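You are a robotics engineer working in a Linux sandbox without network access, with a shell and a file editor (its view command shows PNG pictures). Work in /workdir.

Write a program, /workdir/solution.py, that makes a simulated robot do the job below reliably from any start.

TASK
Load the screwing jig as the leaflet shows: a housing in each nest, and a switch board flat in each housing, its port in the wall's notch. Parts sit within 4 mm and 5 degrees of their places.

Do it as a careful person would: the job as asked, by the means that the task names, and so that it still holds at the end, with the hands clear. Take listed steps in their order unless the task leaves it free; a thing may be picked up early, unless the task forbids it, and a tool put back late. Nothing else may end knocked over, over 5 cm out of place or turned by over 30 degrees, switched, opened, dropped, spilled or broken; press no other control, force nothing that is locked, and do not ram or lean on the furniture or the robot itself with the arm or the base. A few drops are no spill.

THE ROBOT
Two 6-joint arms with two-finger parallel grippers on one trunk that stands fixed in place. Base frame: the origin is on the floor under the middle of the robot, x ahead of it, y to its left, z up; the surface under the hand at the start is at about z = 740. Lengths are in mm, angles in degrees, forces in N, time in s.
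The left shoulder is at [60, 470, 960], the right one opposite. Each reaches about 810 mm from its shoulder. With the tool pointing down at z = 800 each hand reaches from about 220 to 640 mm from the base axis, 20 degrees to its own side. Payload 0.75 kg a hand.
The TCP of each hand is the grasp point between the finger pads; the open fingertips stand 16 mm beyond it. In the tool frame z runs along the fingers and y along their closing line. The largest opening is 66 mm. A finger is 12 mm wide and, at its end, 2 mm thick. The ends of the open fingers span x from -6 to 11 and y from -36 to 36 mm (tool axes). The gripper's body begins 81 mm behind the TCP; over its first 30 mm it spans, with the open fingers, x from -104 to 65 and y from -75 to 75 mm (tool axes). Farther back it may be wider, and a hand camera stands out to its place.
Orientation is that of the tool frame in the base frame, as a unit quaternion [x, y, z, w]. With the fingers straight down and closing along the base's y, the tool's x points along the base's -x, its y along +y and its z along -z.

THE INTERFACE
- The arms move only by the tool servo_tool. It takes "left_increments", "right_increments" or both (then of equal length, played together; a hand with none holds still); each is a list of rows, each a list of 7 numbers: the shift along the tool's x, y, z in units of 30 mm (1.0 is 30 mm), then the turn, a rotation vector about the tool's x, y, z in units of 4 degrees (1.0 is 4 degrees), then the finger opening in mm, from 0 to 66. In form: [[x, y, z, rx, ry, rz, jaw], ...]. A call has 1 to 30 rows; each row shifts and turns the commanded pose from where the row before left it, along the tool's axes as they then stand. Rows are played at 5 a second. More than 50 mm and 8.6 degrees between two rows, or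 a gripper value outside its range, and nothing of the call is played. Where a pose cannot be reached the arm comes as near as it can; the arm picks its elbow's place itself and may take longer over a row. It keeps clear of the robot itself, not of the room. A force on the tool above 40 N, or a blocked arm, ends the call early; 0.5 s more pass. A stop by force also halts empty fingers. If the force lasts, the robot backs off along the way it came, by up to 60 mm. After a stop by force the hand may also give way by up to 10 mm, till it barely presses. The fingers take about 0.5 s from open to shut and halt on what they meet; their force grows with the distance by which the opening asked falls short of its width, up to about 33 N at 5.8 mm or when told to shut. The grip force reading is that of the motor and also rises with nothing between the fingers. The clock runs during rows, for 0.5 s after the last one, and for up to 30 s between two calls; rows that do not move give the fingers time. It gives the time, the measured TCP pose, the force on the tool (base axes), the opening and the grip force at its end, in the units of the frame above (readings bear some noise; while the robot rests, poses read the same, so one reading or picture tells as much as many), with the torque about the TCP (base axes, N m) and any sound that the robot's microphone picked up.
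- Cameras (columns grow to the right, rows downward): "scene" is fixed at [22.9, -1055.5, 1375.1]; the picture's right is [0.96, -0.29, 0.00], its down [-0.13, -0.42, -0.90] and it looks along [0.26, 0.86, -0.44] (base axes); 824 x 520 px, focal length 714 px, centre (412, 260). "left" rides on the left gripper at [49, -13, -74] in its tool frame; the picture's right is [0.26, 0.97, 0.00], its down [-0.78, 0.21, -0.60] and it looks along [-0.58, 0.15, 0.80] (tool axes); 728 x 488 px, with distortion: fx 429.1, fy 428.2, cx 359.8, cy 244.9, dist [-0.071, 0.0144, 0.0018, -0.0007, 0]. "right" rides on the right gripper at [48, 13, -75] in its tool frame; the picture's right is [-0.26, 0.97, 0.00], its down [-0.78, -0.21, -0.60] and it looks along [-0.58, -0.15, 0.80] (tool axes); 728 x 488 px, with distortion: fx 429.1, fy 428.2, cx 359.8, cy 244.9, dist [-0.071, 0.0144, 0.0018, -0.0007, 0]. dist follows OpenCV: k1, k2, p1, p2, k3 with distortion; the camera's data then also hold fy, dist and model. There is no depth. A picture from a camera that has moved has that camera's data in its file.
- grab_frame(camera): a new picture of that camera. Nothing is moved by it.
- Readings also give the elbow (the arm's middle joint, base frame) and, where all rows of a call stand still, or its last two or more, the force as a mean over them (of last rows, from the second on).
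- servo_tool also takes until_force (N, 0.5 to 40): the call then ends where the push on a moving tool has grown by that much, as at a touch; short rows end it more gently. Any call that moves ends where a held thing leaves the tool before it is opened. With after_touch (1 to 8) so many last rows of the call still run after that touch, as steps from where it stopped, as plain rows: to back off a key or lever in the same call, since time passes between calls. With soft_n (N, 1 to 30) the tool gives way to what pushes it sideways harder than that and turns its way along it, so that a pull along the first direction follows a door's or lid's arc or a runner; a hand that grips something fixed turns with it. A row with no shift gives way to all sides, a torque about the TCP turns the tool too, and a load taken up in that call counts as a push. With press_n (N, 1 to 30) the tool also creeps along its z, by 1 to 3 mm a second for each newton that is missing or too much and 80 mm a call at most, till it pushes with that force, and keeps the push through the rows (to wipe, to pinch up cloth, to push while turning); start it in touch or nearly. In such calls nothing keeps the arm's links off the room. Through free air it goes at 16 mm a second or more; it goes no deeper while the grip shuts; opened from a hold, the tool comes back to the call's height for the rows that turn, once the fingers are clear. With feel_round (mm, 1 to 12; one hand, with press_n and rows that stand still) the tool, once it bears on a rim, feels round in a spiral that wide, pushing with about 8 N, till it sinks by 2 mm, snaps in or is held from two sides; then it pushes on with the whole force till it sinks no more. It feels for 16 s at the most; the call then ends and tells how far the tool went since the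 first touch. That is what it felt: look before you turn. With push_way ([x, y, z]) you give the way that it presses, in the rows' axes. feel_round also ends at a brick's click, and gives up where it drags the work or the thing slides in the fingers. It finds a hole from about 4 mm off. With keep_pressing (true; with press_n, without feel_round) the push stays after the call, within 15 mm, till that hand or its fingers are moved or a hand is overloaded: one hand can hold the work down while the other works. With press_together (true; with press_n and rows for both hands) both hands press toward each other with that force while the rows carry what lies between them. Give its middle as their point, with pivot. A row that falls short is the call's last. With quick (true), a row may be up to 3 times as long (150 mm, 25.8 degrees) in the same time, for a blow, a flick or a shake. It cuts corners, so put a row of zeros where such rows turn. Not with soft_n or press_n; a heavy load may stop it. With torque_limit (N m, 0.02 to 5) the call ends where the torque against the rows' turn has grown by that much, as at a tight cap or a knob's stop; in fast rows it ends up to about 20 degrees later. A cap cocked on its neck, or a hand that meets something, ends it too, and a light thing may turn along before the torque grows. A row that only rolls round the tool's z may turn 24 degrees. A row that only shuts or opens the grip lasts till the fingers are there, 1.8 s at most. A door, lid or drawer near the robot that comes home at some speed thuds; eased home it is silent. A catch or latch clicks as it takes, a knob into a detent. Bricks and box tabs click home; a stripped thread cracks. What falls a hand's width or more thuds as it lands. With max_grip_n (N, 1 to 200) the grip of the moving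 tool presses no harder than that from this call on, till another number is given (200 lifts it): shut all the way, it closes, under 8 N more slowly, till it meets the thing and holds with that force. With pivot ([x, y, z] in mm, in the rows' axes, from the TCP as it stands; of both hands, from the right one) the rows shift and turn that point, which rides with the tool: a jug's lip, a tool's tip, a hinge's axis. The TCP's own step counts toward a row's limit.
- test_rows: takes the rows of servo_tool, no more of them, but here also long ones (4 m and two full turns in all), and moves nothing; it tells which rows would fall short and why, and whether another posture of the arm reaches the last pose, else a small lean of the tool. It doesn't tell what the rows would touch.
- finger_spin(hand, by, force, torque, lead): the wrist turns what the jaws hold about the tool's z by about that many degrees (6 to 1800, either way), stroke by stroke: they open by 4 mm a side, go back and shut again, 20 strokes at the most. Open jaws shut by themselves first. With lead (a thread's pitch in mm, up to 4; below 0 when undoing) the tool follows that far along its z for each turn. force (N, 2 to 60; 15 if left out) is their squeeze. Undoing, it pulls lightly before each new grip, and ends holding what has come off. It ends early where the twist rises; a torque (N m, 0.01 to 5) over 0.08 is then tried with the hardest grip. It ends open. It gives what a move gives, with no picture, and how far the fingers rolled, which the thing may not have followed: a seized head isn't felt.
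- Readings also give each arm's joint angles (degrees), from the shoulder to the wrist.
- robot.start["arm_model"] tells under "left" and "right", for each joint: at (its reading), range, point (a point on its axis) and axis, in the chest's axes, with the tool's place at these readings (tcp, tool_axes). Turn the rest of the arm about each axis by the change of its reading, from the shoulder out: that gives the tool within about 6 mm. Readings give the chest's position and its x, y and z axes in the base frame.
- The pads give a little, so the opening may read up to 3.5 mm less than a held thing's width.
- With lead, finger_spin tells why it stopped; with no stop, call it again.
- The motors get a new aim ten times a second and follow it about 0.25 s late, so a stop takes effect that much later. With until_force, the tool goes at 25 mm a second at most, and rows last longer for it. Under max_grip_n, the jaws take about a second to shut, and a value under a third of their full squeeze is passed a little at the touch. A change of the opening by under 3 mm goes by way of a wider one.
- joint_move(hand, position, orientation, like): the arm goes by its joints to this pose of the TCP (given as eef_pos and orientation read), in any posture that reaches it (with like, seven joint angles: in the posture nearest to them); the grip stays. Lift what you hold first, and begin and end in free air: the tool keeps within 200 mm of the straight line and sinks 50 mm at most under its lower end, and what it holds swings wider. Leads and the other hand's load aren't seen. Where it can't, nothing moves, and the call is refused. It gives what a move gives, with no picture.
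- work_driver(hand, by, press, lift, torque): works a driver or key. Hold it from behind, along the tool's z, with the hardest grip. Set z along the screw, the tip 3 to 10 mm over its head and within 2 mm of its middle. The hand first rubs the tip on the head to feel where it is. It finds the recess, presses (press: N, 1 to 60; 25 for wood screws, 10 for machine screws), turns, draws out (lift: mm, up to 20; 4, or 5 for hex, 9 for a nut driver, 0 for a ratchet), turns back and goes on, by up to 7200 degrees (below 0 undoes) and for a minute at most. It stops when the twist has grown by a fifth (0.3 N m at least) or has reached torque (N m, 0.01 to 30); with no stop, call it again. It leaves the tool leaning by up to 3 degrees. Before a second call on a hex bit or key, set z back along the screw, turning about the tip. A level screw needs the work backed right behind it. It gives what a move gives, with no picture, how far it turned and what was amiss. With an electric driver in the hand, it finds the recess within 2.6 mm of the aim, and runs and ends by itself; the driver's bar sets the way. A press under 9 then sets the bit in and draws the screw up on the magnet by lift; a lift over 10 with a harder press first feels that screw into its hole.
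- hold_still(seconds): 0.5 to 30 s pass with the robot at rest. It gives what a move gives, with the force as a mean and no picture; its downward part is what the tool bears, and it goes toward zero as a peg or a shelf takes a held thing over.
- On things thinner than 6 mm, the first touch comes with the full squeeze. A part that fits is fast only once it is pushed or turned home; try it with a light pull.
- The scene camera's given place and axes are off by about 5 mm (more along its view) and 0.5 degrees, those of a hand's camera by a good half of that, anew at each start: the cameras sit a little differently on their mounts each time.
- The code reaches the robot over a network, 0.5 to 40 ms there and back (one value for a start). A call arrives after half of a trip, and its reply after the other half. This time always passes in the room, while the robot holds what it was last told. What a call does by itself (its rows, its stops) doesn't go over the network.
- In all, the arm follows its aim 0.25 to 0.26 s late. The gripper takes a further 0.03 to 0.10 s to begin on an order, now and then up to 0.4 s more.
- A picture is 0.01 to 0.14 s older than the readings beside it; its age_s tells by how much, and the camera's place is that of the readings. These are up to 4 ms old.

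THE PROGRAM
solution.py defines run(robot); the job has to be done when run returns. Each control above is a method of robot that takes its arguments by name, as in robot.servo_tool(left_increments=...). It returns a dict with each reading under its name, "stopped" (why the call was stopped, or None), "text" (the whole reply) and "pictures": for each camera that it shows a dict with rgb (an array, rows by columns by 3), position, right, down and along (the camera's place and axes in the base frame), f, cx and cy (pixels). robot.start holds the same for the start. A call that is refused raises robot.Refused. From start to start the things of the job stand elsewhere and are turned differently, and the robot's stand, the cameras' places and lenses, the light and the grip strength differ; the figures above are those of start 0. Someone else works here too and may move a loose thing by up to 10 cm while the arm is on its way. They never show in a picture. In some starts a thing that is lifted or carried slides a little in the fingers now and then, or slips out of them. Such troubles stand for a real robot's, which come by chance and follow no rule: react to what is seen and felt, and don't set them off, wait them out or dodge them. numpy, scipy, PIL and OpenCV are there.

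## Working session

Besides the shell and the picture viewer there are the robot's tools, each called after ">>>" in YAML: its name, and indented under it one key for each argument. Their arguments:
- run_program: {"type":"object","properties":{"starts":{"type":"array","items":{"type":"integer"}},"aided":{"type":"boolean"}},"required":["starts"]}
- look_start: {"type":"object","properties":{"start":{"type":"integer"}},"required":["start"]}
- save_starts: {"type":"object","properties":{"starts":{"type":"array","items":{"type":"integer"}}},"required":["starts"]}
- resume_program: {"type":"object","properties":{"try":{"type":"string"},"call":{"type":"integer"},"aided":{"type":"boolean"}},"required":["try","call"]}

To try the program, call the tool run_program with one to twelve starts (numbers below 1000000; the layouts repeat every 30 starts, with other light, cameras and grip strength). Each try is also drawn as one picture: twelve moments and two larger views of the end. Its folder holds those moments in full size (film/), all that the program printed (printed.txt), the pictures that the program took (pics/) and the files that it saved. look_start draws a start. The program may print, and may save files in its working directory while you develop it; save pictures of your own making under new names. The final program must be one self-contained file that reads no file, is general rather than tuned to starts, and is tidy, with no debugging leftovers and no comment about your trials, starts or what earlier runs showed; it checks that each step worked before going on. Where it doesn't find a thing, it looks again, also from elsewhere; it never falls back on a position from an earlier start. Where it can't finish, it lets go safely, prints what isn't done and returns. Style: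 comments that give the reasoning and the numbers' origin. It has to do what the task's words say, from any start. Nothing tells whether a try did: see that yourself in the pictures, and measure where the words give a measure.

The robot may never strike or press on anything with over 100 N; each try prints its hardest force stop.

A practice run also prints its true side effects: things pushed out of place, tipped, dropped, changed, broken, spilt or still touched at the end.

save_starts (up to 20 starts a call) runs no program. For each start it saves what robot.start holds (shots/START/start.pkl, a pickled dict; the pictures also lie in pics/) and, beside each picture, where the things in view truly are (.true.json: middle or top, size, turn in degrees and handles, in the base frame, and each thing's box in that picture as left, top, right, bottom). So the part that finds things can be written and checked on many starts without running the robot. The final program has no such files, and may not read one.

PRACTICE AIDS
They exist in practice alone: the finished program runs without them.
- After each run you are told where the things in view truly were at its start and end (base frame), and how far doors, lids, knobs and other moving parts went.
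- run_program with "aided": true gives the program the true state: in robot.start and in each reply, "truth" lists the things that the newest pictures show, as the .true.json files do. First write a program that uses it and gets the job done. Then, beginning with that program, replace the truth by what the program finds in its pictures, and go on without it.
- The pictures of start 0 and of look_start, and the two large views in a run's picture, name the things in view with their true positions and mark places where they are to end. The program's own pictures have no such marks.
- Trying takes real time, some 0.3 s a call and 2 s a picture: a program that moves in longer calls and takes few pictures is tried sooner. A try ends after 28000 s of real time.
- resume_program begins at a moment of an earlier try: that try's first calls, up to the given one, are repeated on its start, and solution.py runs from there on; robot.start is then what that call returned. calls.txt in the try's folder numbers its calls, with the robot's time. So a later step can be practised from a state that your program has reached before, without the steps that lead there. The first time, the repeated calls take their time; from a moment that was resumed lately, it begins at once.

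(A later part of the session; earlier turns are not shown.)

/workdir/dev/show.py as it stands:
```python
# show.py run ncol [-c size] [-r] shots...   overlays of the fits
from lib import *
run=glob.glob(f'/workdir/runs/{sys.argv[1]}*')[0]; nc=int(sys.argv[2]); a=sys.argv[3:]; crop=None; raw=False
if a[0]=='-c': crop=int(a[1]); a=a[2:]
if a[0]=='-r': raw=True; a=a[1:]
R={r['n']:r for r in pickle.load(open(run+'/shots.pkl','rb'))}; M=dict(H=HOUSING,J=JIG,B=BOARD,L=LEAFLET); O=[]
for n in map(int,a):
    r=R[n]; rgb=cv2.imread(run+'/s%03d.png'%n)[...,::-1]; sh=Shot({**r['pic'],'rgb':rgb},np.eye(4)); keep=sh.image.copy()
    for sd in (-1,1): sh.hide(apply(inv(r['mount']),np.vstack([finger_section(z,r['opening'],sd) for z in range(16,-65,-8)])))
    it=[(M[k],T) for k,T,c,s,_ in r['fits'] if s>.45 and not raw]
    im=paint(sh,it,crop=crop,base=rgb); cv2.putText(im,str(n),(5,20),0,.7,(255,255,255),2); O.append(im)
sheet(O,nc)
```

>>> run_program:
  starts: [43,33,58,30,31,32]

```text
start 43: the program ran to its end; ended at 645 s after 331 calls; force stops 0; side effects: none; picture: runs/020_start43/film.png
truly, at the start (base frame, mm): open fan housing middle [376.0, 122.0, 765.0], turned -86.0 degrees; switch board middle [303.0, -279.0, 755.0], turned -90.0 degrees; open fan housing middle [323.0, 239.0, 765.0], turned -90.0 degrees; switch board middle [365.0, -279.0, 755.0], turned -90.0 degrees; open fan housing middle [359.0, 350.0, 765.0], turned -85.0 degrees; switch board middle [427.0, -279.0, 755.0], turned -90.0 degrees; handle cover middle [375.0, -545.0, 749.0], turned -87.0 degrees; front shell middle [451.0, -640.0, 759.0], turned -90.0 degrees; round guard middle [518.0, -530.0, 754.0], turned -90.0 degrees; middle spare rotor middle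 [371.0, 238.0, 780.0], turned to -0.0 degrees (shut 0.0, open 360.0); left spare rotor middle [407.0, 355.0, 780.0], turned to -0.0 degrees (shut 0.0, open 360.0); right spare rotor middle [425.0, 126.0, 780.0], turned to 0.0 degrees (shut 0.0, open 360.0); leaflet middle [717.0, -770.0, 873.0], turned -90.0 degrees
truly, at the end (base frame, mm): open fan housing middle [374.0, -162.0, 775.0], turned -90.0 degrees; open fan housing middle [375.0, -70.0, 775.0], turned -90.0 degrees; open fan housing middle [376.0, 21.0, 775.0], turned -90.0 degrees; handle cover middle [375.0, -545.0, 749.0], turned -87.0 degrees; round guard middle [518.0, -530.0, 754.0], turned -90.0 degrees; right spare rotor middle [422.0, -162.0, 790.0], turned to 0.4 degrees (shut 0.0, open 360.0); front shell middle [451.0, -640.0, 759.0], turned -90.0 degrees
truly, parts that move: middle spare rotor turns from 0 (shut) to 360 (open) degrees: -0 at the start, -0.6 to -0 on the way, -0.2 at the end; left spare rotor turns from 0 (shut) to 360 (open) degrees: -0 at the start, -0 to 0.7 on the way, 0.4 at the end; right spare rotor turns from 0 (shut) to 360 (open) degrees: 0 at the start, -0.3 to 0.4 on the way, 0.4 at the end
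   !! pick the right arm was stopped (stopped in row 4 (right hand): the held thing left the tool; the commanded pose is now the measured one)
  !! shift the right arm was stopped (stopped in row 4 (right hand): the held thing left the tool; the commanded pose is now the measured one)
   !! pick the fingers didn't shut on it properly
  !! shift the fingers didn't shut on it properly
   !! pick the fingers didn't shut on it properly
  !! shift the fingers didn't shut on it properly
The jig is loaded.

start 33: the program ran to its end; ended at 545 s after 322 calls; force stops 0; side effects: none; picture: runs/020_start33/film.png
truly, at the start (base frame, mm): open fan housing middle [463.0, 31.0, 765.0], turned 36.0 degrees; switch board middle [353.0, -329.0, 755.0], turned -90.0 degrees; open fan housing middle [426.0, 185.0, 765.0], turned -90.0 degrees; switch board middle [415.0, -329.0, 755.0], turned -90.0 degrees; open fan housing middle [510.0, 314.0, 765.0], turned -86.0 degrees; switch board middle [477.0, -329.0, 755.0], turned -90.0 degrees; middle spare rotor middle [475.0, 186.0, 780.0], turned to -0.0 degrees (shut 0.0, open 360.0); right spare rotor middle [434.0, 71.0, 780.0], turned to 0.0 degrees (shut 0.0, open 360.0); left spare rotor middle [559.0, 318.0, 780.0], turned to -0.0 degrees (shut 0.0, open 360.0)
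truly, at the end (base frame, mm): open fan housing middle [424.0, -212.0, 775.0], turned -90.0 degrees; switch board middle [417.0, -30.0, 782.0], turned -90.0 degrees; open fan housing middle [424.0, -121.0, 775.0], turned -91.0 degrees; switch board middle [417.0, -214.0, 782.0], turned -90.0 degrees; open fan housing middle [424.0, -27.0, 775.0], turned -90.0 degrees; switch board middle [417.0, -124.0, 782.0], turned -91.0 degrees; handle cover middle [425.0, -595.0, 749.0], turned -87.0 degrees; right spare rotor middle [472.0, -212.0, 790.0], turned to 0.5 degrees (shut 0.0, open 360.0); round guard middle [568.0, -580.0, 754.0], turned -90.0 degrees; middle spare rotor middle [473.0, -122.0, 790.0], turned to -0.1 degrees (shut 0.0, open 360.0); front shell middle [501.0, -690.0, 759.0], turned -90.0 degrees
truly, parts that move: middle spare rotor turns from 0 (shut) to 360 (open) degrees: -0 at the start, -0.1 to 0.2 on the way, -0.1 at the end; right spare rotor turns from 0 (shut) to 360 (open) degrees: 0 at the start, 0 to 0.7 on the way, 0.5 at the end; left spare rotor turns from 0 (shut) to 360 (open) degrees: -0 at the start, -1.4 to -0 on the way, -0.6 at the end
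   !! set_board the right arm was stopped (stopped in row 6 (right hand): the held thing left the tool; the commanded pose is now the measured one)
  !! shift the right arm was stopped (stopped in row 6 (right hand): the held thing left the tool; the commanded pose is now the measured one)
   !! pick the fingers didn't shut on it properly
  !! shift the fingers didn't shut on it properly
   !! pick the right arm was stopped (stopped in row 2 (right hand): the held thing left the tool; the commanded pose is now the measured one)
  !! shift the right arm was stopped (stopped in row 2 (right hand): the held thing left the tool; the commanded pose is now the measured one)
The jig is loaded.

start 58: the program ran to its end; ended at 481 s after 277 calls; force stops 0; side effects: none; picture: runs/020_start58/film.png
truly, at the start (base frame, mm): open fan housing middle [427.0, 59.0, 765.0], turned 66.0 degrees; switch board middle [353.0, -329.0, 755.0], turned -90.0 degrees; open fan housing middle [371.0, 197.0, 765.0], turned -88.0 degrees; switch board middle [415.0, -329.0, 755.0], turned -90.0 degrees; open fan housing middle [398.0, 309.0, 765.0], turned -81.0 degrees; switch board middle [477.0, -329.0, 755.0], turned -90.0 degrees; right spare rotor middle [383.0, 78.0, 780.0], turned to 0.0 degrees (shut 0.0, open 360.0); left spare rotor middle [446.0, 317.0, 780.0], turned to -0.0 degrees (shut 0.0, open 360.0); middle spare rotor middle [420.0, 199.0, 780.0], turned to -0.0 degrees (shut 0.0, open 360.0); leaflet middle [650.0, -15.0, 873.0], turned -90.0 degrees
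truly, at the end (base frame, mm): open fan housing middle [426.0, -212.0, 775.0], turned -90.0 degrees; switch board middle [419.0, -31.0, 782.0], turned -90.0 degrees; open fan housing middle [423.0, -120.0, 775.0], turned -90.0 degrees; switch board middle [419.0, -215.0, 782.0], turned -89.0 degrees; open fan housing middle [426.0, -28.0, 775.0], turned -90.0 degrees; switch board middle [416.0, -123.0, 782.0], turned -90.0 degrees; handle cover middle [425.0, -595.0, 749.0], turned -87.0 degrees; right spare rotor middle [474.0, -212.0, 790.0], turned to 0.4 degrees (shut 0.0, open 360.0); round guard middle [568.0, -580.0, 754.0], turned -90.0 degrees; middle spare rotor middle [472.0, -120.0, 790.0], turned to -0.3 degrees (shut 0.0, open 360.0); front shell middle [501.0, -690.0, 759.0], turned -90.0 degrees
truly, parts that move: right spare rotor turns from 0 (shut) to 360 (open) degrees: 0 at the start, -0.5 to 0.5 on the way, 0.4 at the end; left spare rotor turns from 0 (shut) to 360 (open) degrees: -0 at the start, -0 to 1.1 on the way, 0.6 at the end; middle spare rotor turns from 0 (shut) to 360 (open) degrees: -0 at the start, -0.5 to -0 on the way, -0.3 at the end
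   !! pick it isn't where it was
  !! shift it isn't where it was
The jig is loaded.

start 30: the program ran to its end; ended at 486 s after 244 calls; force stops 0; side effects: none; picture: runs/020_start30/film.png
truly, at the start (base frame, mm): open fan housing middle [342.0, 78.0, 765.0], turned 99.0 degrees; switch board middle [303.0, -329.0, 755.0], turned -90.0 degrees; open fan housing middle [354.0, 202.0, 765.0], turned -96.0 degrees; switch board middle [365.0, -329.0, 755.0], turned -90.0 degrees; open fan housing middle [569.0, 238.0, 765.0], turned 55.0 degrees; switch board middle [427.0, -329.0, 755.0], turned -90.0 degrees; middle spare rotor middle [402.0, 197.0, 780.0], turned to -0.0 degrees (shut 0.0, open 360.0); left spare rotor middle [529.0, 266.0, 780.0], turned to -0.0 degrees (shut 0.0, open 360.0); right spare rotor middle [294.0, 70.0, 780.0], turned to 0.0 degrees (shut 0.0, open 360.0); leaflet middle [645.0, -78.0, 873.0], turned -88.0 degrees
truly, at the end (base frame, mm): open fan housing middle [374.0, -212.0, 775.0], turned -90.0 degrees; switch board middle [366.0, -32.0, 782.0], turned -90.0 degrees; open fan housing middle [373.0, -120.0, 775.0], turned -90.0 degrees; switch board middle [367.0, -215.0, 782.0], turned -90.0 degrees; open fan housing middle [374.0, -29.0, 775.0], turned -90.0 degrees; switch board middle [366.0, -123.0, 782.0], turned -90.0 degrees; handle cover middle [375.0, -595.0, 749.0], turned -87.0 degrees; right spare rotor middle [422.0, -211.0, 790.0], turned to 0.5 degrees (shut 0.0, open 360.0); round guard middle [518.0, -580.0, 754.0], turned -90.0 degrees; middle spare rotor middle [421.0, -120.0, 790.0], turned to -0.1 degrees (shut 0.0, open 360.0); front shell middle [451.0, -690.0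, 759.0], turned -90.0 degrees
truly, parts that move: middle spare rotor turns from 0 (shut) to 360 (open) degrees: -0 at the start, -0.3 to 0.5 on the way, -0.1 at the end; left spare rotor turns from 0 (shut) to 360 (open) degrees: -0 at the start, -0 to 1.6 on the way, 1.6 at the end; right spare rotor turns from 0 (shut) to 360 (open) degrees: 0 at the start, 0 to 0.5 on the way, 0.5 at the end
   !! pick it isn't where it was
  !! shift it isn't where it was
   !! pick it isn't where it was
  !! shift it isn't where it was
The jig is loaded.

start 31: the program ran to its end; ended at 433 s after 228 calls; force stops 0; side effects: none; picture: runs/020_start31/film.png
truly, at the start (base frame, mm): open fan housing middle [419.0, 25.0, 765.0], turned 12.0 degrees; switch board middle [303.0, -329.0, 755.0], turned -90.0 degrees; open fan housing middle [316.0, 186.0, 765.0], turned -96.0 degrees; switch board middle [365.0, -329.0, 755.0], turned -90.0 degrees; open fan housing middle [378.0, 301.0, 765.0], turned 95.0 degrees; switch board middle [427.0, -329.0, 755.0], turned -90.0 degrees; left spare rotor middle [330.0, 296.0, 780.0], turned to -0.0 degrees (shut 0.0, open 360.0); middle spare rotor middle [364.0, 181.0, 780.0], turned to -0.0 degrees (shut 0.0, open 360.0); right spare rotor middle [410.0, 72.0, 780.0], turned to 0.0 degrees (shut 0.0, open 360.0); leaflet middle [640.0, 3.0, 873.0], turned -86.0 degrees
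truly, at the end (base frame, mm): open fan housing middle [374.0, -213.0, 775.0], turned -90.0 degrees; switch board middle [369.0, -30.0, 782.0], turned -91.0 degrees; open fan housing middle [374.0, -121.0, 775.0], turned -91.0 degrees; switch board middle [367.0, -216.0, 782.0], turned -91.0 degrees; open fan housing middle [375.0, -28.0, 775.0], turned -90.0 degrees; switch board middle [367.0, -124.0, 782.0], turned -91.0 degrees; handle cover middle [375.0, -595.0, 749.0], turned -87.0 degrees; right spare rotor middle [423.0, -213.0, 790.0], turned to -0.3 degrees (shut 0.0, open 360.0); round guard middle [518.0, -580.0, 754.0], turned -90.0 degrees; middle spare rotor middle [423.0, -122.0, 790.0], turned to 0.2 degrees (shut 0.0, open 360.0); front shell middle [451.0, -690.0, 759.0], turned -90.0 degrees
truly, parts that move: left spare rotor turns from 0 (shut) to 360 (open) degrees: -0 at the start, -0.7 to -0 on the way, -0.3 at the end; middle spare rotor turns from 0 (shut) to 360 (open) degrees: -0 at the start, -0 to 0.9 on the way, 0.2 at the end; right spare rotor turns from 0 (shut) to 360 (open) degrees: 0 at the start, -0.3 to 0 on the way, -0.3 at the end
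The jig is loaded.

start 32: the program ran to its end; ended at 366 s after 214 calls; force stops 0; side effects: none; picture: runs/020_start32/film.png
truly, at the start (base frame, mm): open fan housing middle [329.0, -27.0, 765.0], turned -83.0 degrees; switch board middle [303.0, -429.0, 755.0], turned -90.0 degrees; open fan housing middle [314.0, 113.0, 765.0], turned -89.0 degrees; switch board middle [365.0, -429.0, 755.0], turned -90.0 degrees; open fan housing middle [425.0, 229.0, 765.0], turned -82.0 degrees; switch board middle [427.0, -429.0, 755.0], turned -90.0 degrees; middle spare rotor middle [362.0, 113.0, 780.0], turned to -0.0 degrees (shut 0.0, open 360.0); right spare rotor middle [377.0, -21.0, 780.0], turned to 0.0 degrees (shut 0.0, open 360.0); left spare rotor middle [473.0, 236.0, 780.0], turned to -0.0 degrees (shut 0.0, open 360.0); leaflet middle [623.0, -196.0, 873.0], turned -91.0 degrees
truly, at the end (base frame, mm): open fan housing middle [373.0, -312.0, 775.0], turned -90.0 degrees; switch board middle [367.0, -132.0, 782.0], turned -90.0 degrees; open fan housing middle [374.0, -221.0, 775.0], turned -91.0 degrees; switch board middle [366.0, -315.0, 782.0], turned -90.0 degrees; open fan housing middle [374.0, -129.0, 775.0], turned -90.0 degrees; switch board middle [368.0, -224.0, 782.0], turned -90.0 degrees; right spare rotor middle [421.0, -312.0, 790.0], turned to 0.1 degrees (shut 0.0, open 360.0); middle spare rotor middle [423.0, -221.0, 790.0], turned to 0.1 degrees (shut 0.0, open 360.0); handle cover middle [375.0, -695.0, 749.0], turned -87.0 degrees; left spare rotor middle [422.0, -129.0, 790.0], turned to 0.8 degrees (shut 0.0, open 360.0); round guard middle [518.0, -680.0, 754.0], turned -90.0 degrees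; leaflet middle [623.0, -196.0, 873.0], turned -91.0 degrees
truly, parts that move: middle spare rotor turns from 0 (shut) to 360 (open) degrees: -0 at the start, -0.6 to 0.5 on the way, 0.1 at the end; right spare rotor turns from 0 (shut) to 360 (open) degrees: 0 at the start, -0.3 to 0.1 on the way, 0.1 at the end; left spare rotor turns from 0 (shut) to 360 (open) degrees: -0 at the start, -0 to 1 on the way, 0.8 at the end
The jig is loaded.
```

View /workdir/runs/020_start43/film.png

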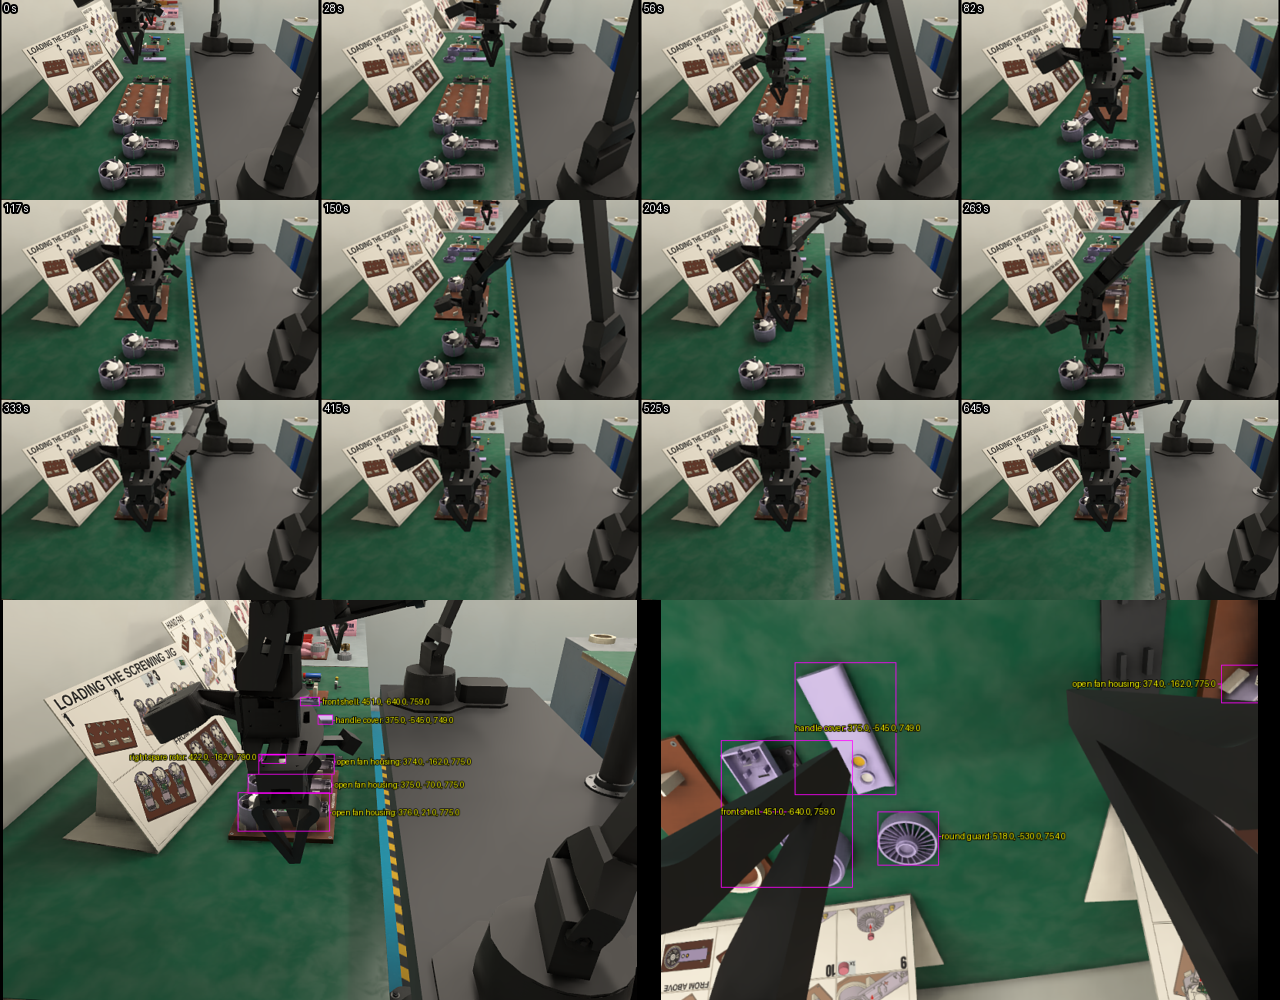

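```bash
cd /workdir; for s in 43 33; do echo == $s; grep 'CHECK\|!! shift\|> shift\|> seek\|> survey' runs/020_start$s/log.txt | cut -c1-150; done
```

```text
== 43
 > survey housing
  > shift housing 0
  > shift housing 0
CHECK housing 0 True ('[-1.1  0.  -1.5 -0.  -0.5  0.1]', 0.76)
  > shift housing 1
  > shift housing 1
  !! shift it isn't where it was
  > shift housing 1
CHECK housing 1 True ('[-2.  -0.1 -1.2 -0.2 -0.8 -0.1]', 0.81)
  > shift housing 2
  > shift housing 2
CHECK housing 2 True ('[-1.6  0.7 -1.5 -0.2 -0.8  0.2]', 0.82)
  > shift board 0
CHECK board 0 True ('[-0.1  0.5 -0.5 -0.7  0.4 -0.2]', 0.88)
  > shift board 1
  !! shift the fingers didn't shut on it properly
  > shift board 1
  !! shift it isn't where it was
  > shift board 1
CHECK board 1 True ('[-0.4  0.2 -0.6 -0.8  0.4 -0.2]', 0.86)
  > shift board 2
  !! shift it isn't where it was
  > shift board 2
  !! shift it isn't where it was
  > shift board 2
  !! shift the right arm was stopped (stopped in row 4 (right hand): the held thing left the tool; the commanded pose is now the measured one)
  > shift board 2
  !! shift the fingers didn't shut on it properly
  > shift board 2
  !! shift the fingers didn't shut on it properly
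  > shift board 2
CHECK board 2 True ('[ 0.8  0.1 -0.  -0.8  0.4 -0.1]', 0.85)
CHECK housing 2 True ('[ 0.1 -0.7 -1.2 -0.2 -0.5  0.1]', 0.86)
CHECK board 2 True ('[ 1.5 -0.3 -0.9  0.2  0.5 -0.1]', 0.9)
CHECK housing 1 True ('[-0.6 -0.1 -1.3 -0.3 -0.6  0.3]', 0.84)
CHECK board 1 True ('[-0.2 -0.3 -0.1  0.6  0.8  0.1]', 0.84)
CHECK housing 0 True ('[-1.5  0.2 -1.4 -0.  -0.6 -0.2]', 0.84)
CHECK board 0 True ('[ 0.4 -0.1 -0.8  0.4  0.6  0. ]', 0.85)
== 33
 > survey housing
  > shift housing 0
  !! shift it lies so that another grip is needed
  > shift housing 0
  !! shift it isn't where it was
  > shift housing 0
  > shift housing 0
CHECK housing 0 True ('[ 0.4 -0.2 -1.4 -0.1 -0.4 -0.2]', 0.86)
  > shift housing 1
  > shift housing 1
CHECK housing 1 True ('[-0.2  0.5 -1.  -0.2 -0.4  0.1]', 0.86)
  > shift housing 2
  > shift housing 2
CHECK housing 2 True ('[-1.1 -1.1 -1.1 -0.1 -0.5 -0.4]', 0.87)
  > shift board 0
CHECK board 0 True ('[-0.1  0.7 -0.7 -0.6  0.4 -0.3]', 0.88)
  > shift board 1
CHECK board 1 True ('[-0.4  0.2 -0.5 -0.8  0.5 -0.2]', 0.87)
  > shift board 2
  !! shift the right arm was stopped (stopped in row 6 (right hand): the held thing left the tool; the commanded pose is now the measured one)
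  > shift board 2
  !! shift the fingers didn't shut on it properly
  > shift board 2
  !! shift the right arm was stopped (stopped in row 2 (right hand): the held thing left the tool; the commanded pose is now the measured one)
  > shift board 2
CHECK board 2 True ('[-0.3  1.  -0.7 -0.8  0.1 -0.2]', 0.91)
CHECK housing 2 True ('[-1.8  0.6 -1.3 -0.1 -0.6  0.1]', 0.83)
CHECK board 2 True ('[ 0.1  0.1 -0.4  0.4  0.6  0.1]', 0.76)
CHECK housing 1 True ('[-1.1 -1.6 -0.5 -0.2 -0.4 -0.6]', 0.84)
CHECK board 1 True ('[ 0.4 -0.4 -1.3  1.6  0.9  0.3]', 0.85)
CHECK housing 0 True ('[-1.2  0.2 -1.4 -0.  -0.7 -0.2]', 0.81)
CHECK board 0 True ('[ 0.3  0.1 -0.4  0.9  0.9  0.2]', 0.79)
```

```bash
cd /workdir; awk '/> shift board 1/{f=1} f' runs/020_start43/log.txt | grep -v '~' | cut -c1-165 | awk '/set_board/{s=1} /CHECK/{s=0} !s' | head -190
```

```text
  > shift board 1
   > plan board B[ 423.2 -279.1  757.4   -3.5   -0.2   -0.8] 1
   < plan (right, [-5.9 15.2 17.3 90.  -0.   0. ], None)
   > sight_place right board 1 [-5.9 15.2 17.3 90.  -0.   0. ]
    > travel right [363.7 -55.  846.2  86.7  -0.    0. ]
     . c186 t390 r8 [366.3 -55.8 848.1  87.    0.3  -0. ] err [ 2.6 -0.8  1.9] r516 F [-6.9, -11.0, 0.0] w 16.0  
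    # shot 67 c187 right askew [-2.2  0.6  0. ] sunk 1.4
    < see_nested True
   < sight_place [363.3 -68.2 783.9  -2.8   0.    0. ]
   > pick right board B[ 423.2 -279.1  757.4   -3.5   -0.2   -0.8] [-5.9 15.2 17.3 90.  -0.   0. ]
    > travel right [ 418.2 -263.3  824.5   86.5    0.8   -0.2]
     . c188 t394 r16 [ 417.2 -262.5  823.7   85.7    0.3    0.1] err [-1.   0.8 -0.8] r414 F [8.5, 5.3, -3.4] w 16.0  
    > look right board [ 423.2 -279.1] 100
     # shot 68 c189 right askew [-2.3  0.1  0. ] sunk 2.5
     < see_jig False
    < look (shot68, (B[ 425.9 -276.3  757.1   -3.4   -0.3   -1.1]))
    . c190 t399 r9 [ 420.1 -260.8  785.2   87.1    1.1   -0.6] err [-0.7 -0.3 -0.8] r413 F [-3.8, -1.7, 3.1] w 16.0  
    # shot 69 c191 right askew [-2.3  0.1  0. ] sunk 2.5
    . c192 t400 r2 [ 420.5 -259.8  773.7   86.9    0.9   -0.6] err [0.1 0.6 1.1] r413 F [-3.7, -2.7, 2.9] w 16.0  
    . c193 t401 r1 [ 418.7 -261.7  771.    86.4    1.5   -0. ] err [-1.7 -1.3 -1.6] r413 F [-7.0, -4.7, 2.6] w 16.0  
    . c194 t402 r2 [ 422.  -259.6  773.3   86.     1.    -1. ] err [1.6 0.8 0.7] r413 F [3.1, 1.1, -4.4] w 16.0  
    . c195 t402 r2 [ 419.7 -260.1  773.4   86.5    1.2   -0.3] err [-0.7  0.3  0.8] r414 F [-5.6, -2.9, 2.3] w 16.0  
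    # shot 70 c196 right askew [-2.3  0.1  0. ] sunk 2.5
    . c197 t404 r2 [ 419.7 -259.9  774.2   86.8    1.3   -0.2] r414 F [-6.4, -2.8, 2.8] w 0.0  
   !! pick the fingers didn't shut on it properly
  !! shift the fingers didn't shut on it properly
Nest 2, board: the fingers didn't shut on it properly.
  . c198 t404 l1 [307.2 422.7 990.9   0.8  -0.9  -0.4] err [2.6 0.9 4.6] r340 F [0.2, 0.0, -0.2] w 60.5  
  . c199 t406 r2 [ 419.9 -259.8  774.2   86.8    1.2   -0.3] r414 F [-5.5, -3.9, 2.5] w 8.0  
  . c200 t408 r8 [ 420.6 -258.9  862.6   87.1    1.3    0.1] err [ 0.7  0.9 -2.4] r429 F [-0.3, -1.1, -5.8] w 8.0  
  > shift board 1
   > plan board B[ 425.5 -276.2  755.4   -3.4   -0.7   -1.1] 1
   < plan (right, [-5.9 15.2 17.3 90.  -0.   0. ], None)
   > sight_place right board 1 [-5.9 15.2 17.3 90.  -0.   0. ]
    > travel right [358.2 -52.8 846.2  87.2  -0.    0. ]
     . c201 t411 r14 [356.9 -55.  846.8  87.3   0.6   0.1] err [-1.3 -2.2  0.6] r513 F [-7.5, -11.9, 1.3] w 16.0  
    # shot 71 c202 right askew [-2.3  0.1  0. ] sunk 2.5
    < see_nested True
   < sight_place [362.9 -68.7 783.9  -2.8   0.    0. ]
   > pick right board B[ 425.5 -276.2  755.4   -3.4   -0.7   -1.1] [-5.9 15.2 17.3 90.  -0.   0. ]
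    > travel right [ 420.3 -260.3  822.3   86.6    1.1   -0.7]
     . c203 t415 r16 [ 422.6 -260.3  823.2   86.2    0.4   -0.8] err [ 2.3 -0.   0.9] r418 F [9.0, 6.3, -5.2] w 16.0  
    > look right board [ 425.5 -276.2] 100
     # shot 72 c204 right askew [-2.3 -0.   0. ] sunk 2.5
     < see_jig False
    < look (shot72, (B[ 452.3 -281.6  751.2   -8.9   -0.2    9.7]))
   !! pick it isn't where it was
  !! shift it isn't where it was
Nest 2, board: it isn't where it was.
  . c205 t419 l1 [307.2 422.8 990.9   0.8  -0.9  -0.4] err [0.  0.1 0. ] r340 F [0.2, 0.1, 0.0] w 60.5  
  . c206 t420 r4 [ 422.4 -260.3  862.7   86.4    0.4   -0.7] err [-0.2  0.  -2.3] r426 F [-0.2, 0.0, -5.6] w 16.0  
  > shift board 1
   > plan board B[ 302.4 -272.2  756.7   -3.1    0.4   -1.4] 1
   < plan (right, [-5.9 15.2 17.3 90.  -0.   0. ], None)
   > sight_place right board 1 [-5.9 15.2 17.3 90.  -0.   0. ]
    > travel right [357.8 -53.2 846.2  87.2  -0.    0. ]
     . c207 t423 r14 [357.2 -52.2 846.8  87.7   0.7  -0.2] err [-0.6  1.   0.6] r515 F [-7.1, -10.7, 0.5] w 16.0  
    # shot 73 c208 right askew [-2.3 -0.   0. ] sunk 2.5
    < see_nested True
   < sight_place [362.8 -68.7 783.9  -2.8   0.    0. ]
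   > pick right board B[ 302.4 -272.2  756.7   -3.1    0.4   -1.4] [-5.9 15.2 17.3 90.  -0.   0. ]
    > travel right [ 297.4 -256.2  823.6   86.9    1.4    0.4]
     . c209 t427 r14 [ 299.6 -256.6  826.8   86.     1.1    0.1] err [ 2.2 -0.4  3.2] r325 F [5.5, 5.9, -3.5] w 16.0  
    > look right board [ 302.4 -272.2] 100
     # shot 74 c210 right askew [-2.4  0.1  0. ] sunk 2.3
     < see_jig True
    < look (shot74, (B[ 300.1 -274.2  755.8   -3.4    0.4   -1.2]))
    . c211 t431 r8 [ 293.5 -258.4  784.6   86.8    0.9    0.5] err [-1.8 -0.  -0.3] r313 F [2.8, -0.1, 3.2] w 16.0  
    . c212 t432 r2 [ 294.3 -258.3  784.2   86.9    1.2    0.5] err [-1.   0.1 -0.7] r315 F [-5.2, -4.8, 1.7] w 16.0  
    # shot 75 c213 right askew [-1.9  0.5  0. ] sunk 3.7
    . c214 t433 r3 [ 296.4 -258.1  772.7   86.4    1.2    0.2] err [1.  0.7 1.3] r315 F [0.2, 2.0, 3.5] w 16.0  
    . c215 t434 r1 [ 295.9 -258.4  771.2   86.3    0.7   -0.2] err [ 0.5  0.4 -0.2] r312 F [1.2, 1.8, 3.4] w 16.0  
    # shot 76 c216 right askew [-1.9  0.5  0. ] sunk 3.7
    . c217 t435 r2 [ 295.6 -258.4  770.9   85.9    0.6    0. ] r312 F [0.9, 2.7, 4.5] w 9.0  
    . c218 t437 r6 [ 295.5 -259.6  780.9   86.2    0.7   -0.2] err [-0.1 -1.2  0. ] r312 F [0.2, 1.0, -6.0] w 9.0  
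    # shot 77 c219 right askew [-1.9  0.5  0. ] sunk 3.7
    < see_held [16.2 -5.6 17.2 90.1 -0.2  0.2]
   < pick [16.2 -5.6 17.2 90.1 -0.2  0.2]
   > carry right board B[ 300.1 -276.3  763.9   -3.8   -0.4   -0.9] [16.2 -5.6 17.2 90.1 -0.2  0.2] [362.8 -68.7 803.9  -2.8   0.    0. ]
    > travel right [358.1 -52.3 821.1  87.3  -0.2   0.2] B[ 300.2 -276.5  765.5   -3.8   -0.8   -1.3] 
     . c220 t444 r29 [358.  -53.2 818.5  87.5  -0.    0.5] err [-0.1 -0.9 -2.6] r509 F [-0.5, -2.1, 2.3] w 9.0  
    # shot 78 c221 right askew [-2.4  0.1  0. ] sunk 2.3
    < see_held [16.2 -5.6 17.1 90.  -0.1  0.5]
   < carry [16.2 -5.6 17.1 90.  -0.1  0.5]
CHECK board 1 True ('[-0.4  0.2 -0.6 -0.8  0.4 -0.2]', 0.86)
 > load board 2
  > shift board 2
   > plan board B[ 452.3 -281.6  751.2   -8.9   -0.2    9.7] 2
   < plan (right, [ -5.9  11.8  18.8  90.  -12.   -0. ], None)
   > sight_place right board 2 [ -5.9  11.8  18.8  90.  -12.   -0. ]
    > travel right [362.5  32.8 847.7  87.6 -12.    0. ]
     . c231 t459 r8 [363.8  29.8 846.4  87.2 -11.5  -0. ] err [ 1.3 -3.  -1.3] r549 F [-8.9, -13.6, 0.7] w 15.8  
    # shot 83 c232 right askew [-2.3  0.2  0. ] sunk 1.4
    < see_nested True
   < sight_place [364.3  23.1 783.9  -2.6   0.   -0. ]
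   > pick right board B[ 452.3 -281.6  751.2   -8.9   -0.2    9.7] [ -5.9  11.8  18.8  90.  -12.   -0. ]
    > travel right [ 447.7 -272.4  821.7   81.2  -21.7   -0.2]
     . c233 t464 r21 [ 447.4 -269.5  822.4   81.2  -22.    -0.1] err [-0.3  2.9  0.7] r397 F [8.4, 4.2, -4.3] w 15.8  
    > look right board [ 452.3 -281.6] 100
     # shot 84 c234 right askew [-2.3 -0.2  0. ] sunk 3.2
     < see_jig True
    < look (shot84, ())
     > travel right [ 387.7 -296.3  936.    12.8   -0.     0. ]
      . c235 t471 r19 [ 386.5 -296.7  935.    13.     0.2    0.3] err [-1.2 -0.4 -1. ] r408 F [-0.4, -0.7, -5.3] w 65.8  
     > look right board [ 452.3 -281.6] 200
      # shot 85 c236 right askew [-1.1  0.4  0. ] sunk 5.3
      < see_jig False
     < look (shot85, (B[ 449.4 -279.1  756.7   -9.4    1.5    8.1]))
    < seek None
   !! pick it isn't where it was
  !! shift it isn't where it was
Nest 3, board: it isn't where it was.
  . c237 t479 l1 [307.3 422.8 990.9   0.8  -0.9  -0.4] err [0.1 0.  0. ] r340 F [0.9, 0.4, -1.1] w 60.5  
  . c238 t480 r1 [ 387.7 -296.1  937.3   12.9   -0.1    0.4] err [1.2 0.6 2.3] r409 F [0.7, 1.3, -4.1] w 65.8  
  > shift board 2
   > plan board B[ 449.4 -279.1  756.7   -9.4    1.5    8.1] 2
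   < plan (right, [ -5.9  11.8  18.8  90.  -12.   -0. ], None)
   > sight_place right board 2 [ -5.9  11.8  18.8  90.  -12.   -0. ]
    > travel right [385.2  28.2 847.7  86.3 -12.    0. ]
     . c239 t485 r21 [384.4  26.7 843.   85.8 -11.3   0.3] err [-0.8 -1.5 -4.6] r561 F [-10.2, -14.5, 0.7] w 15.5  
    # shot 86 c240 right askew [-1.1  0.4  0. ] sunk 5.3
    < see_nested True
   < sight_place [365.   24.2 783.9  -2.5   0.    0. ]
   > pick right board B[ 449.4 -279.1  756.7   -9.4    1.5    8.1] [ -5.9  11.8  18.8  90.  -12.   -0. ]
    > travel right [ 445.6 -269.3  827.    80.1  -20.1    1.6]
     . c241 t490 r19 [ 446.8 -268.5  830.3   80.2  -20.2    1.6] err [1.2 0.8 3.3] r406 F [9.6, 4.1, -3.1] w 15.5  
    > look right board [ 449.4 -279.1] 100
     # shot 87 c242 right askew [-2.2 -0.4 -0. ] sunk 3.1
     < see_jig True
    < look (shot87, ())
     > travel right [ 384.8 -294.   936.    13.     0.     0. ]
      . c243 t498 r19 [ 384.  -294.1  934.6   13.7   -0.3    0.1] err [-0.8 -0.1 -1.4] r405 F [-0.2, -1.0, -5.6] w 65.5  
     > look right board [ 449.4 -279.1] 200
      # shot 88 c244 right askew [-1.3  0.5  0. ] sunk 5.2
      < see_jig False
     < look (shot88, (B[ 450.1 -279.7  753.4   -9.4    0.5    7.3]))
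    < seek None
   !! pick it isn't where it was
  !! shift it isn't where it was
Nest 3, board: it isn't where it was.
  . c245 t506 l1 [307.3 422.8 990.9   0.8  -0.9  -0.4] err [0. 0. 0.] r340 F [-0.1, -0.2, -0.6] w 60.5  
  . c246 t507 r1 [ 384.6 -293.2  937.2   13.5   -0.8    0.3] err [0.6 0.9 2.6] r406 F [2.3, -0.4, -3.1] w 65.5  
  > shift board 2
   > plan board B[ 450.1 -279.7  753.4   -9.4    0.5    7.3] 2
   < plan (right, [ -5.9  11.8  18.8  90.  -12.   -0. ], None)
   > sight_place right board 2 [ -5.9  11.8  18.8  90.  -12.   -0. ]
    > travel right [384.5  28.7 847.7  86.4 -12.    0. ]
     . c247 t512 r21 [383.3  26.3 843.1  85.8 -11.3   0.4] err [-1.2 -2.4 -4.6] r560 F [-10.2, -14.7, 0.4] w 15.5  
    # shot 89 c248 right askew [-1.3  0.5  0. ] sunk 5.2
    < see_nested True
   < sight_place [365.1  24.  783.9  -2.4   0.    0. ]
   > pick right board B[ 450.1 -279.7  753.4   -9.4    0.5    7.3] [ -5.9  11.8  18.8  90.  -12.   -0. ]
    > travel right [ 445.9 -269.6  823.6   80.5  -19.3    0.5]
     . c249 t517 r21 [ 446.6 -266.9  825.4   80.6  -19.7    0.8] err [0.7 2.7 1.8] r404 F [8.4, 4.5, -4.8] w 15.5  
    > look right board [ 450.1 -279.7] 100
     # shot 90 c250 right askew [-2.1 -0.3  0. ] sunk 3.3
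     < see_jig True
    < look (shot90, (B[ 454.7 -283.5  748.9   -9.3    0.2    6.4]))
    . c251 t522 r7 [ 448.4 -273.4  780.7   80.3  -18.6    0.4] err [-2.1 -0.3 -0.2] r399 F [-0.5, 0.4, 3.7] w 15.5  
    . c252 t523 r2 [ 449.4 -274.5  780.    80.6  -18.2    0.3] err [-1.1 -1.4 -0.9] r400 F [-7.9, -2.4, 3.7] w 15.5  
    . c253 t524 r2 [ 450.8 -273.1  781.3   80.7  -18.4    0.1] err [ 0.3 -0.   0.4] r401 F [-7.7, -3.1, 2.5] w 15.5  
    # shot 91 c254 right askew [-1.4  0.4  0. ] sunk 5.1
    . c255 t525 r3 [ 450.9 -273.7  768.7   81.6  -23.1   -0.4] err [0.4 1.1 0.9] r393 F [2.0, 1.4, 3.7] w 15.5  
    . c256 t526 r1 [ 450.5 -274.5  767.9   80.8  -23.1   -0.1] err [0.  0.3 0.1] r392 F [0.4, 0.8, 2.2] w 15.5  
    # shot 92 c257 right askew [-1.4  0.4  0. ] sunk 5.1
    . c258 t527 r2 [ 450.4 -274.7  767.6   80.6  -23.    -0.1] r392 F [2.5, 0.4, 4.4] w 8.2  
    . c259 t528 r4 [ 450.  -274.2  774.2   80.4  -23.2    0.1] err [-0.4  0.5 -3.4] r392 F [-2.1, -0.5, 2.8] w 0.0 stopped in row 4 (right hand): the held thing left
   !! pick the right arm was stopped (stopped in row 4 (right hand): the held thing left the tool; the commanded pose is now the measured one)
  !! shift the right arm was stopped (stopped in row 4 (right hand): the held thing left the tool; the commanded pose is now the measured one)
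Nest 3, board: the right arm was stopped (stopped in row 4 (right hand): the held thing left the tool; the commanded pose is now the measured one).
  . c260 t529 l1 [307.3 422.8 990.9   0.8  -0.9  -0.4] err [0. 0. 0.] r340 F [-0.5, 0.0, 0.9] w 60.5  
  . c261 t530 r2 [ 449.7 -275.   772.9   80.7  -23.     0.1] r392 F [-3.1, -1.2, 1.4] w 8.0  
  . c262 t532 r8 [ 448.1 -275.1  864.2   80.7  -23.2   -0.3] err [-1.6 -0.1 -0.8] r399 F [-1.2, -0.2, -6.1] w 8.0  
  > shift board 2
   > plan board B[ 455.5 -285.4  746.3   -9.2   -0.4   11.1] 2
   < plan (right, [ -5.9  11.8  18.8  90.  -12.   -0. ], None)
   > sight_place right board 2 [ -5.9  11.8  18.8  90.  -12.   -0. ]
    > travel right [384.8  28.8 847.7  86.3 -12.   -0. ]
     . c263 t537 r19 [387.2  28.  847.2  86.6 -11.6   0.2] err [ 2.4 -0.8 -0.5] r563 F [-9.9, -14.7, -0.1] w 16.0  
    # shot 93 c264 right askew [-1.4  0.4  0. ] sunk 5.1
    < see_nested True
   < sight_place [365.1  24.3 783.9  -2.5   0.   -0. ]
   > pick right board B[ 455.5 -285.4  746.3   -9.2   -0.4   11.1] [ -5.9  11.8  18.8  90.  -12.   -0. ]
    > travel right [ 450.9 -276.6  817.    81.   -23.1   -0.4]
     . c265 t542 r21 [ 451.4 -274.3  820.    80.7  -23.3   -0.7] err [0.5 2.3 3.1] r395 F [9.0, 3.5, -4.0] w 16.0  
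    > look right board [ 455.5 -285.4] 100
     # shot 94 c266 right askew [-2.  -0.3  0. ] sunk 3.5
     < see_jig True
    < look (shot94, (B[ 457.7 -281.8  743.6   -2.1    7.3    0.6]))
    . c267 t546 r9 [ 455.  -271.9  774.8   86.5  -12.9    7.6] err [ 0.3 -1.8 -0.4] r442 F [-8.4, -3.6, 1.8] w 16.0  
```

```bash
cd /workdir/dev; python3 show.py 020_start43 3 68 69 70 72 84 87 91 92 94; cd ..; awk '/# shot 69/{f=1} /# shot 72/{f=0} f' runs/020_start43/log.txt | cut -c1-165 | head -20; grep -n -A3 '^19[5-9]' runs/020_start43/calls.txt | cut -c1-250 | head -20
```

```text
    # shot 69 c191 right askew [-2.3  0.1  0. ] sunk 2.5
      ~ B fit[ 425.5 -276.2  755.7   -3.4   -0.4   -1.2] n322 0.90 sd[0.04 0.06 0.19 0.47 0.43 0.12]
    . c192 t400 r2 [ 420.5 -259.8  773.7   86.9    0.9   -0.6] err [0.1 0.6 1.1] r413 F [-3.7, -2.7, 2.9] w 16.0  
    . c193 t401 r1 [ 418.7 -261.7  771.    86.4    1.5   -0. ] err [-1.7 -1.3 -1.6] r413 F [-7.0, -4.7, 2.6] w 16.0  
    . c194 t402 r2 [ 422.  -259.6  773.3   86.     1.    -1. ] err [1.6 0.8 0.7] r413 F [3.1, 1.1, -4.4] w 16.0  
    . c195 t402 r2 [ 419.7 -260.1  773.4   86.5    1.2   -0.3] err [-0.7  0.3  0.8] r414 F [-5.6, -2.9, 2.3] w 16.0  
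    # shot 70 c196 right askew [-2.3  0.1  0. ] sunk 2.5
      ~ B fit[ 425.5 -276.2  755.4   -3.4   -0.7   -1.1] n300 0.91 sd[0.04 0.06 0.16 0.44 0.39 0.12]
    . c197 t404 r2 [ 419.7 -259.9  774.2   86.8    1.3   -0.2] r414 F [-6.4, -2.8, 2.8] w 0.0  
   !! pick the fingers didn't shut on it properly
  !! shift the fingers didn't shut on it properly
Nest 2, board: the fingers didn't shut on it properly.
  . c198 t404 l1 [307.2 422.7 990.9   0.8  -0.9  -0.4] err [2.6 0.9 4.6] r340 F [0.2, 0.0, -0.2] w 60.5  
  . c199 t406 r2 [ 419.9 -259.8  774.2   86.8    1.2   -0.3] r414 F [-5.5, -3.9, 2.5] w 8.0  
  . c200 t408 r8 [ 420.6 -258.9  862.6   87.1    1.3    0.1] err [ 0.7  0.9 -2.4] r429 F [-0.3, -1.1, -5.8] w 8.0  
  > shift board 1
   > plan board B[ 425.5 -276.2  755.4   -3.4   -0.7   -1.1] 1
   < plan (right, [-5.9 15.2 17.3 90.  -0.   0. ], None)
   > sight_place right board 1 [-5.9 15.2 17.3 90.  -0.   0. ]
    > travel right [358.2 -52.8 846.2  87.2  -0.    0. ]
195:195 402.4 s servo_tool
196:196 402.4 s grab_frame
197:197 403.6 s servo_tool
198:198 404.3 s servo_tool
199:199 405.7 s servo_tool
200-200 407.8 s servo_tool
201-201 411.4 s servo_tool
202-202 411.5 s grab_frame
```

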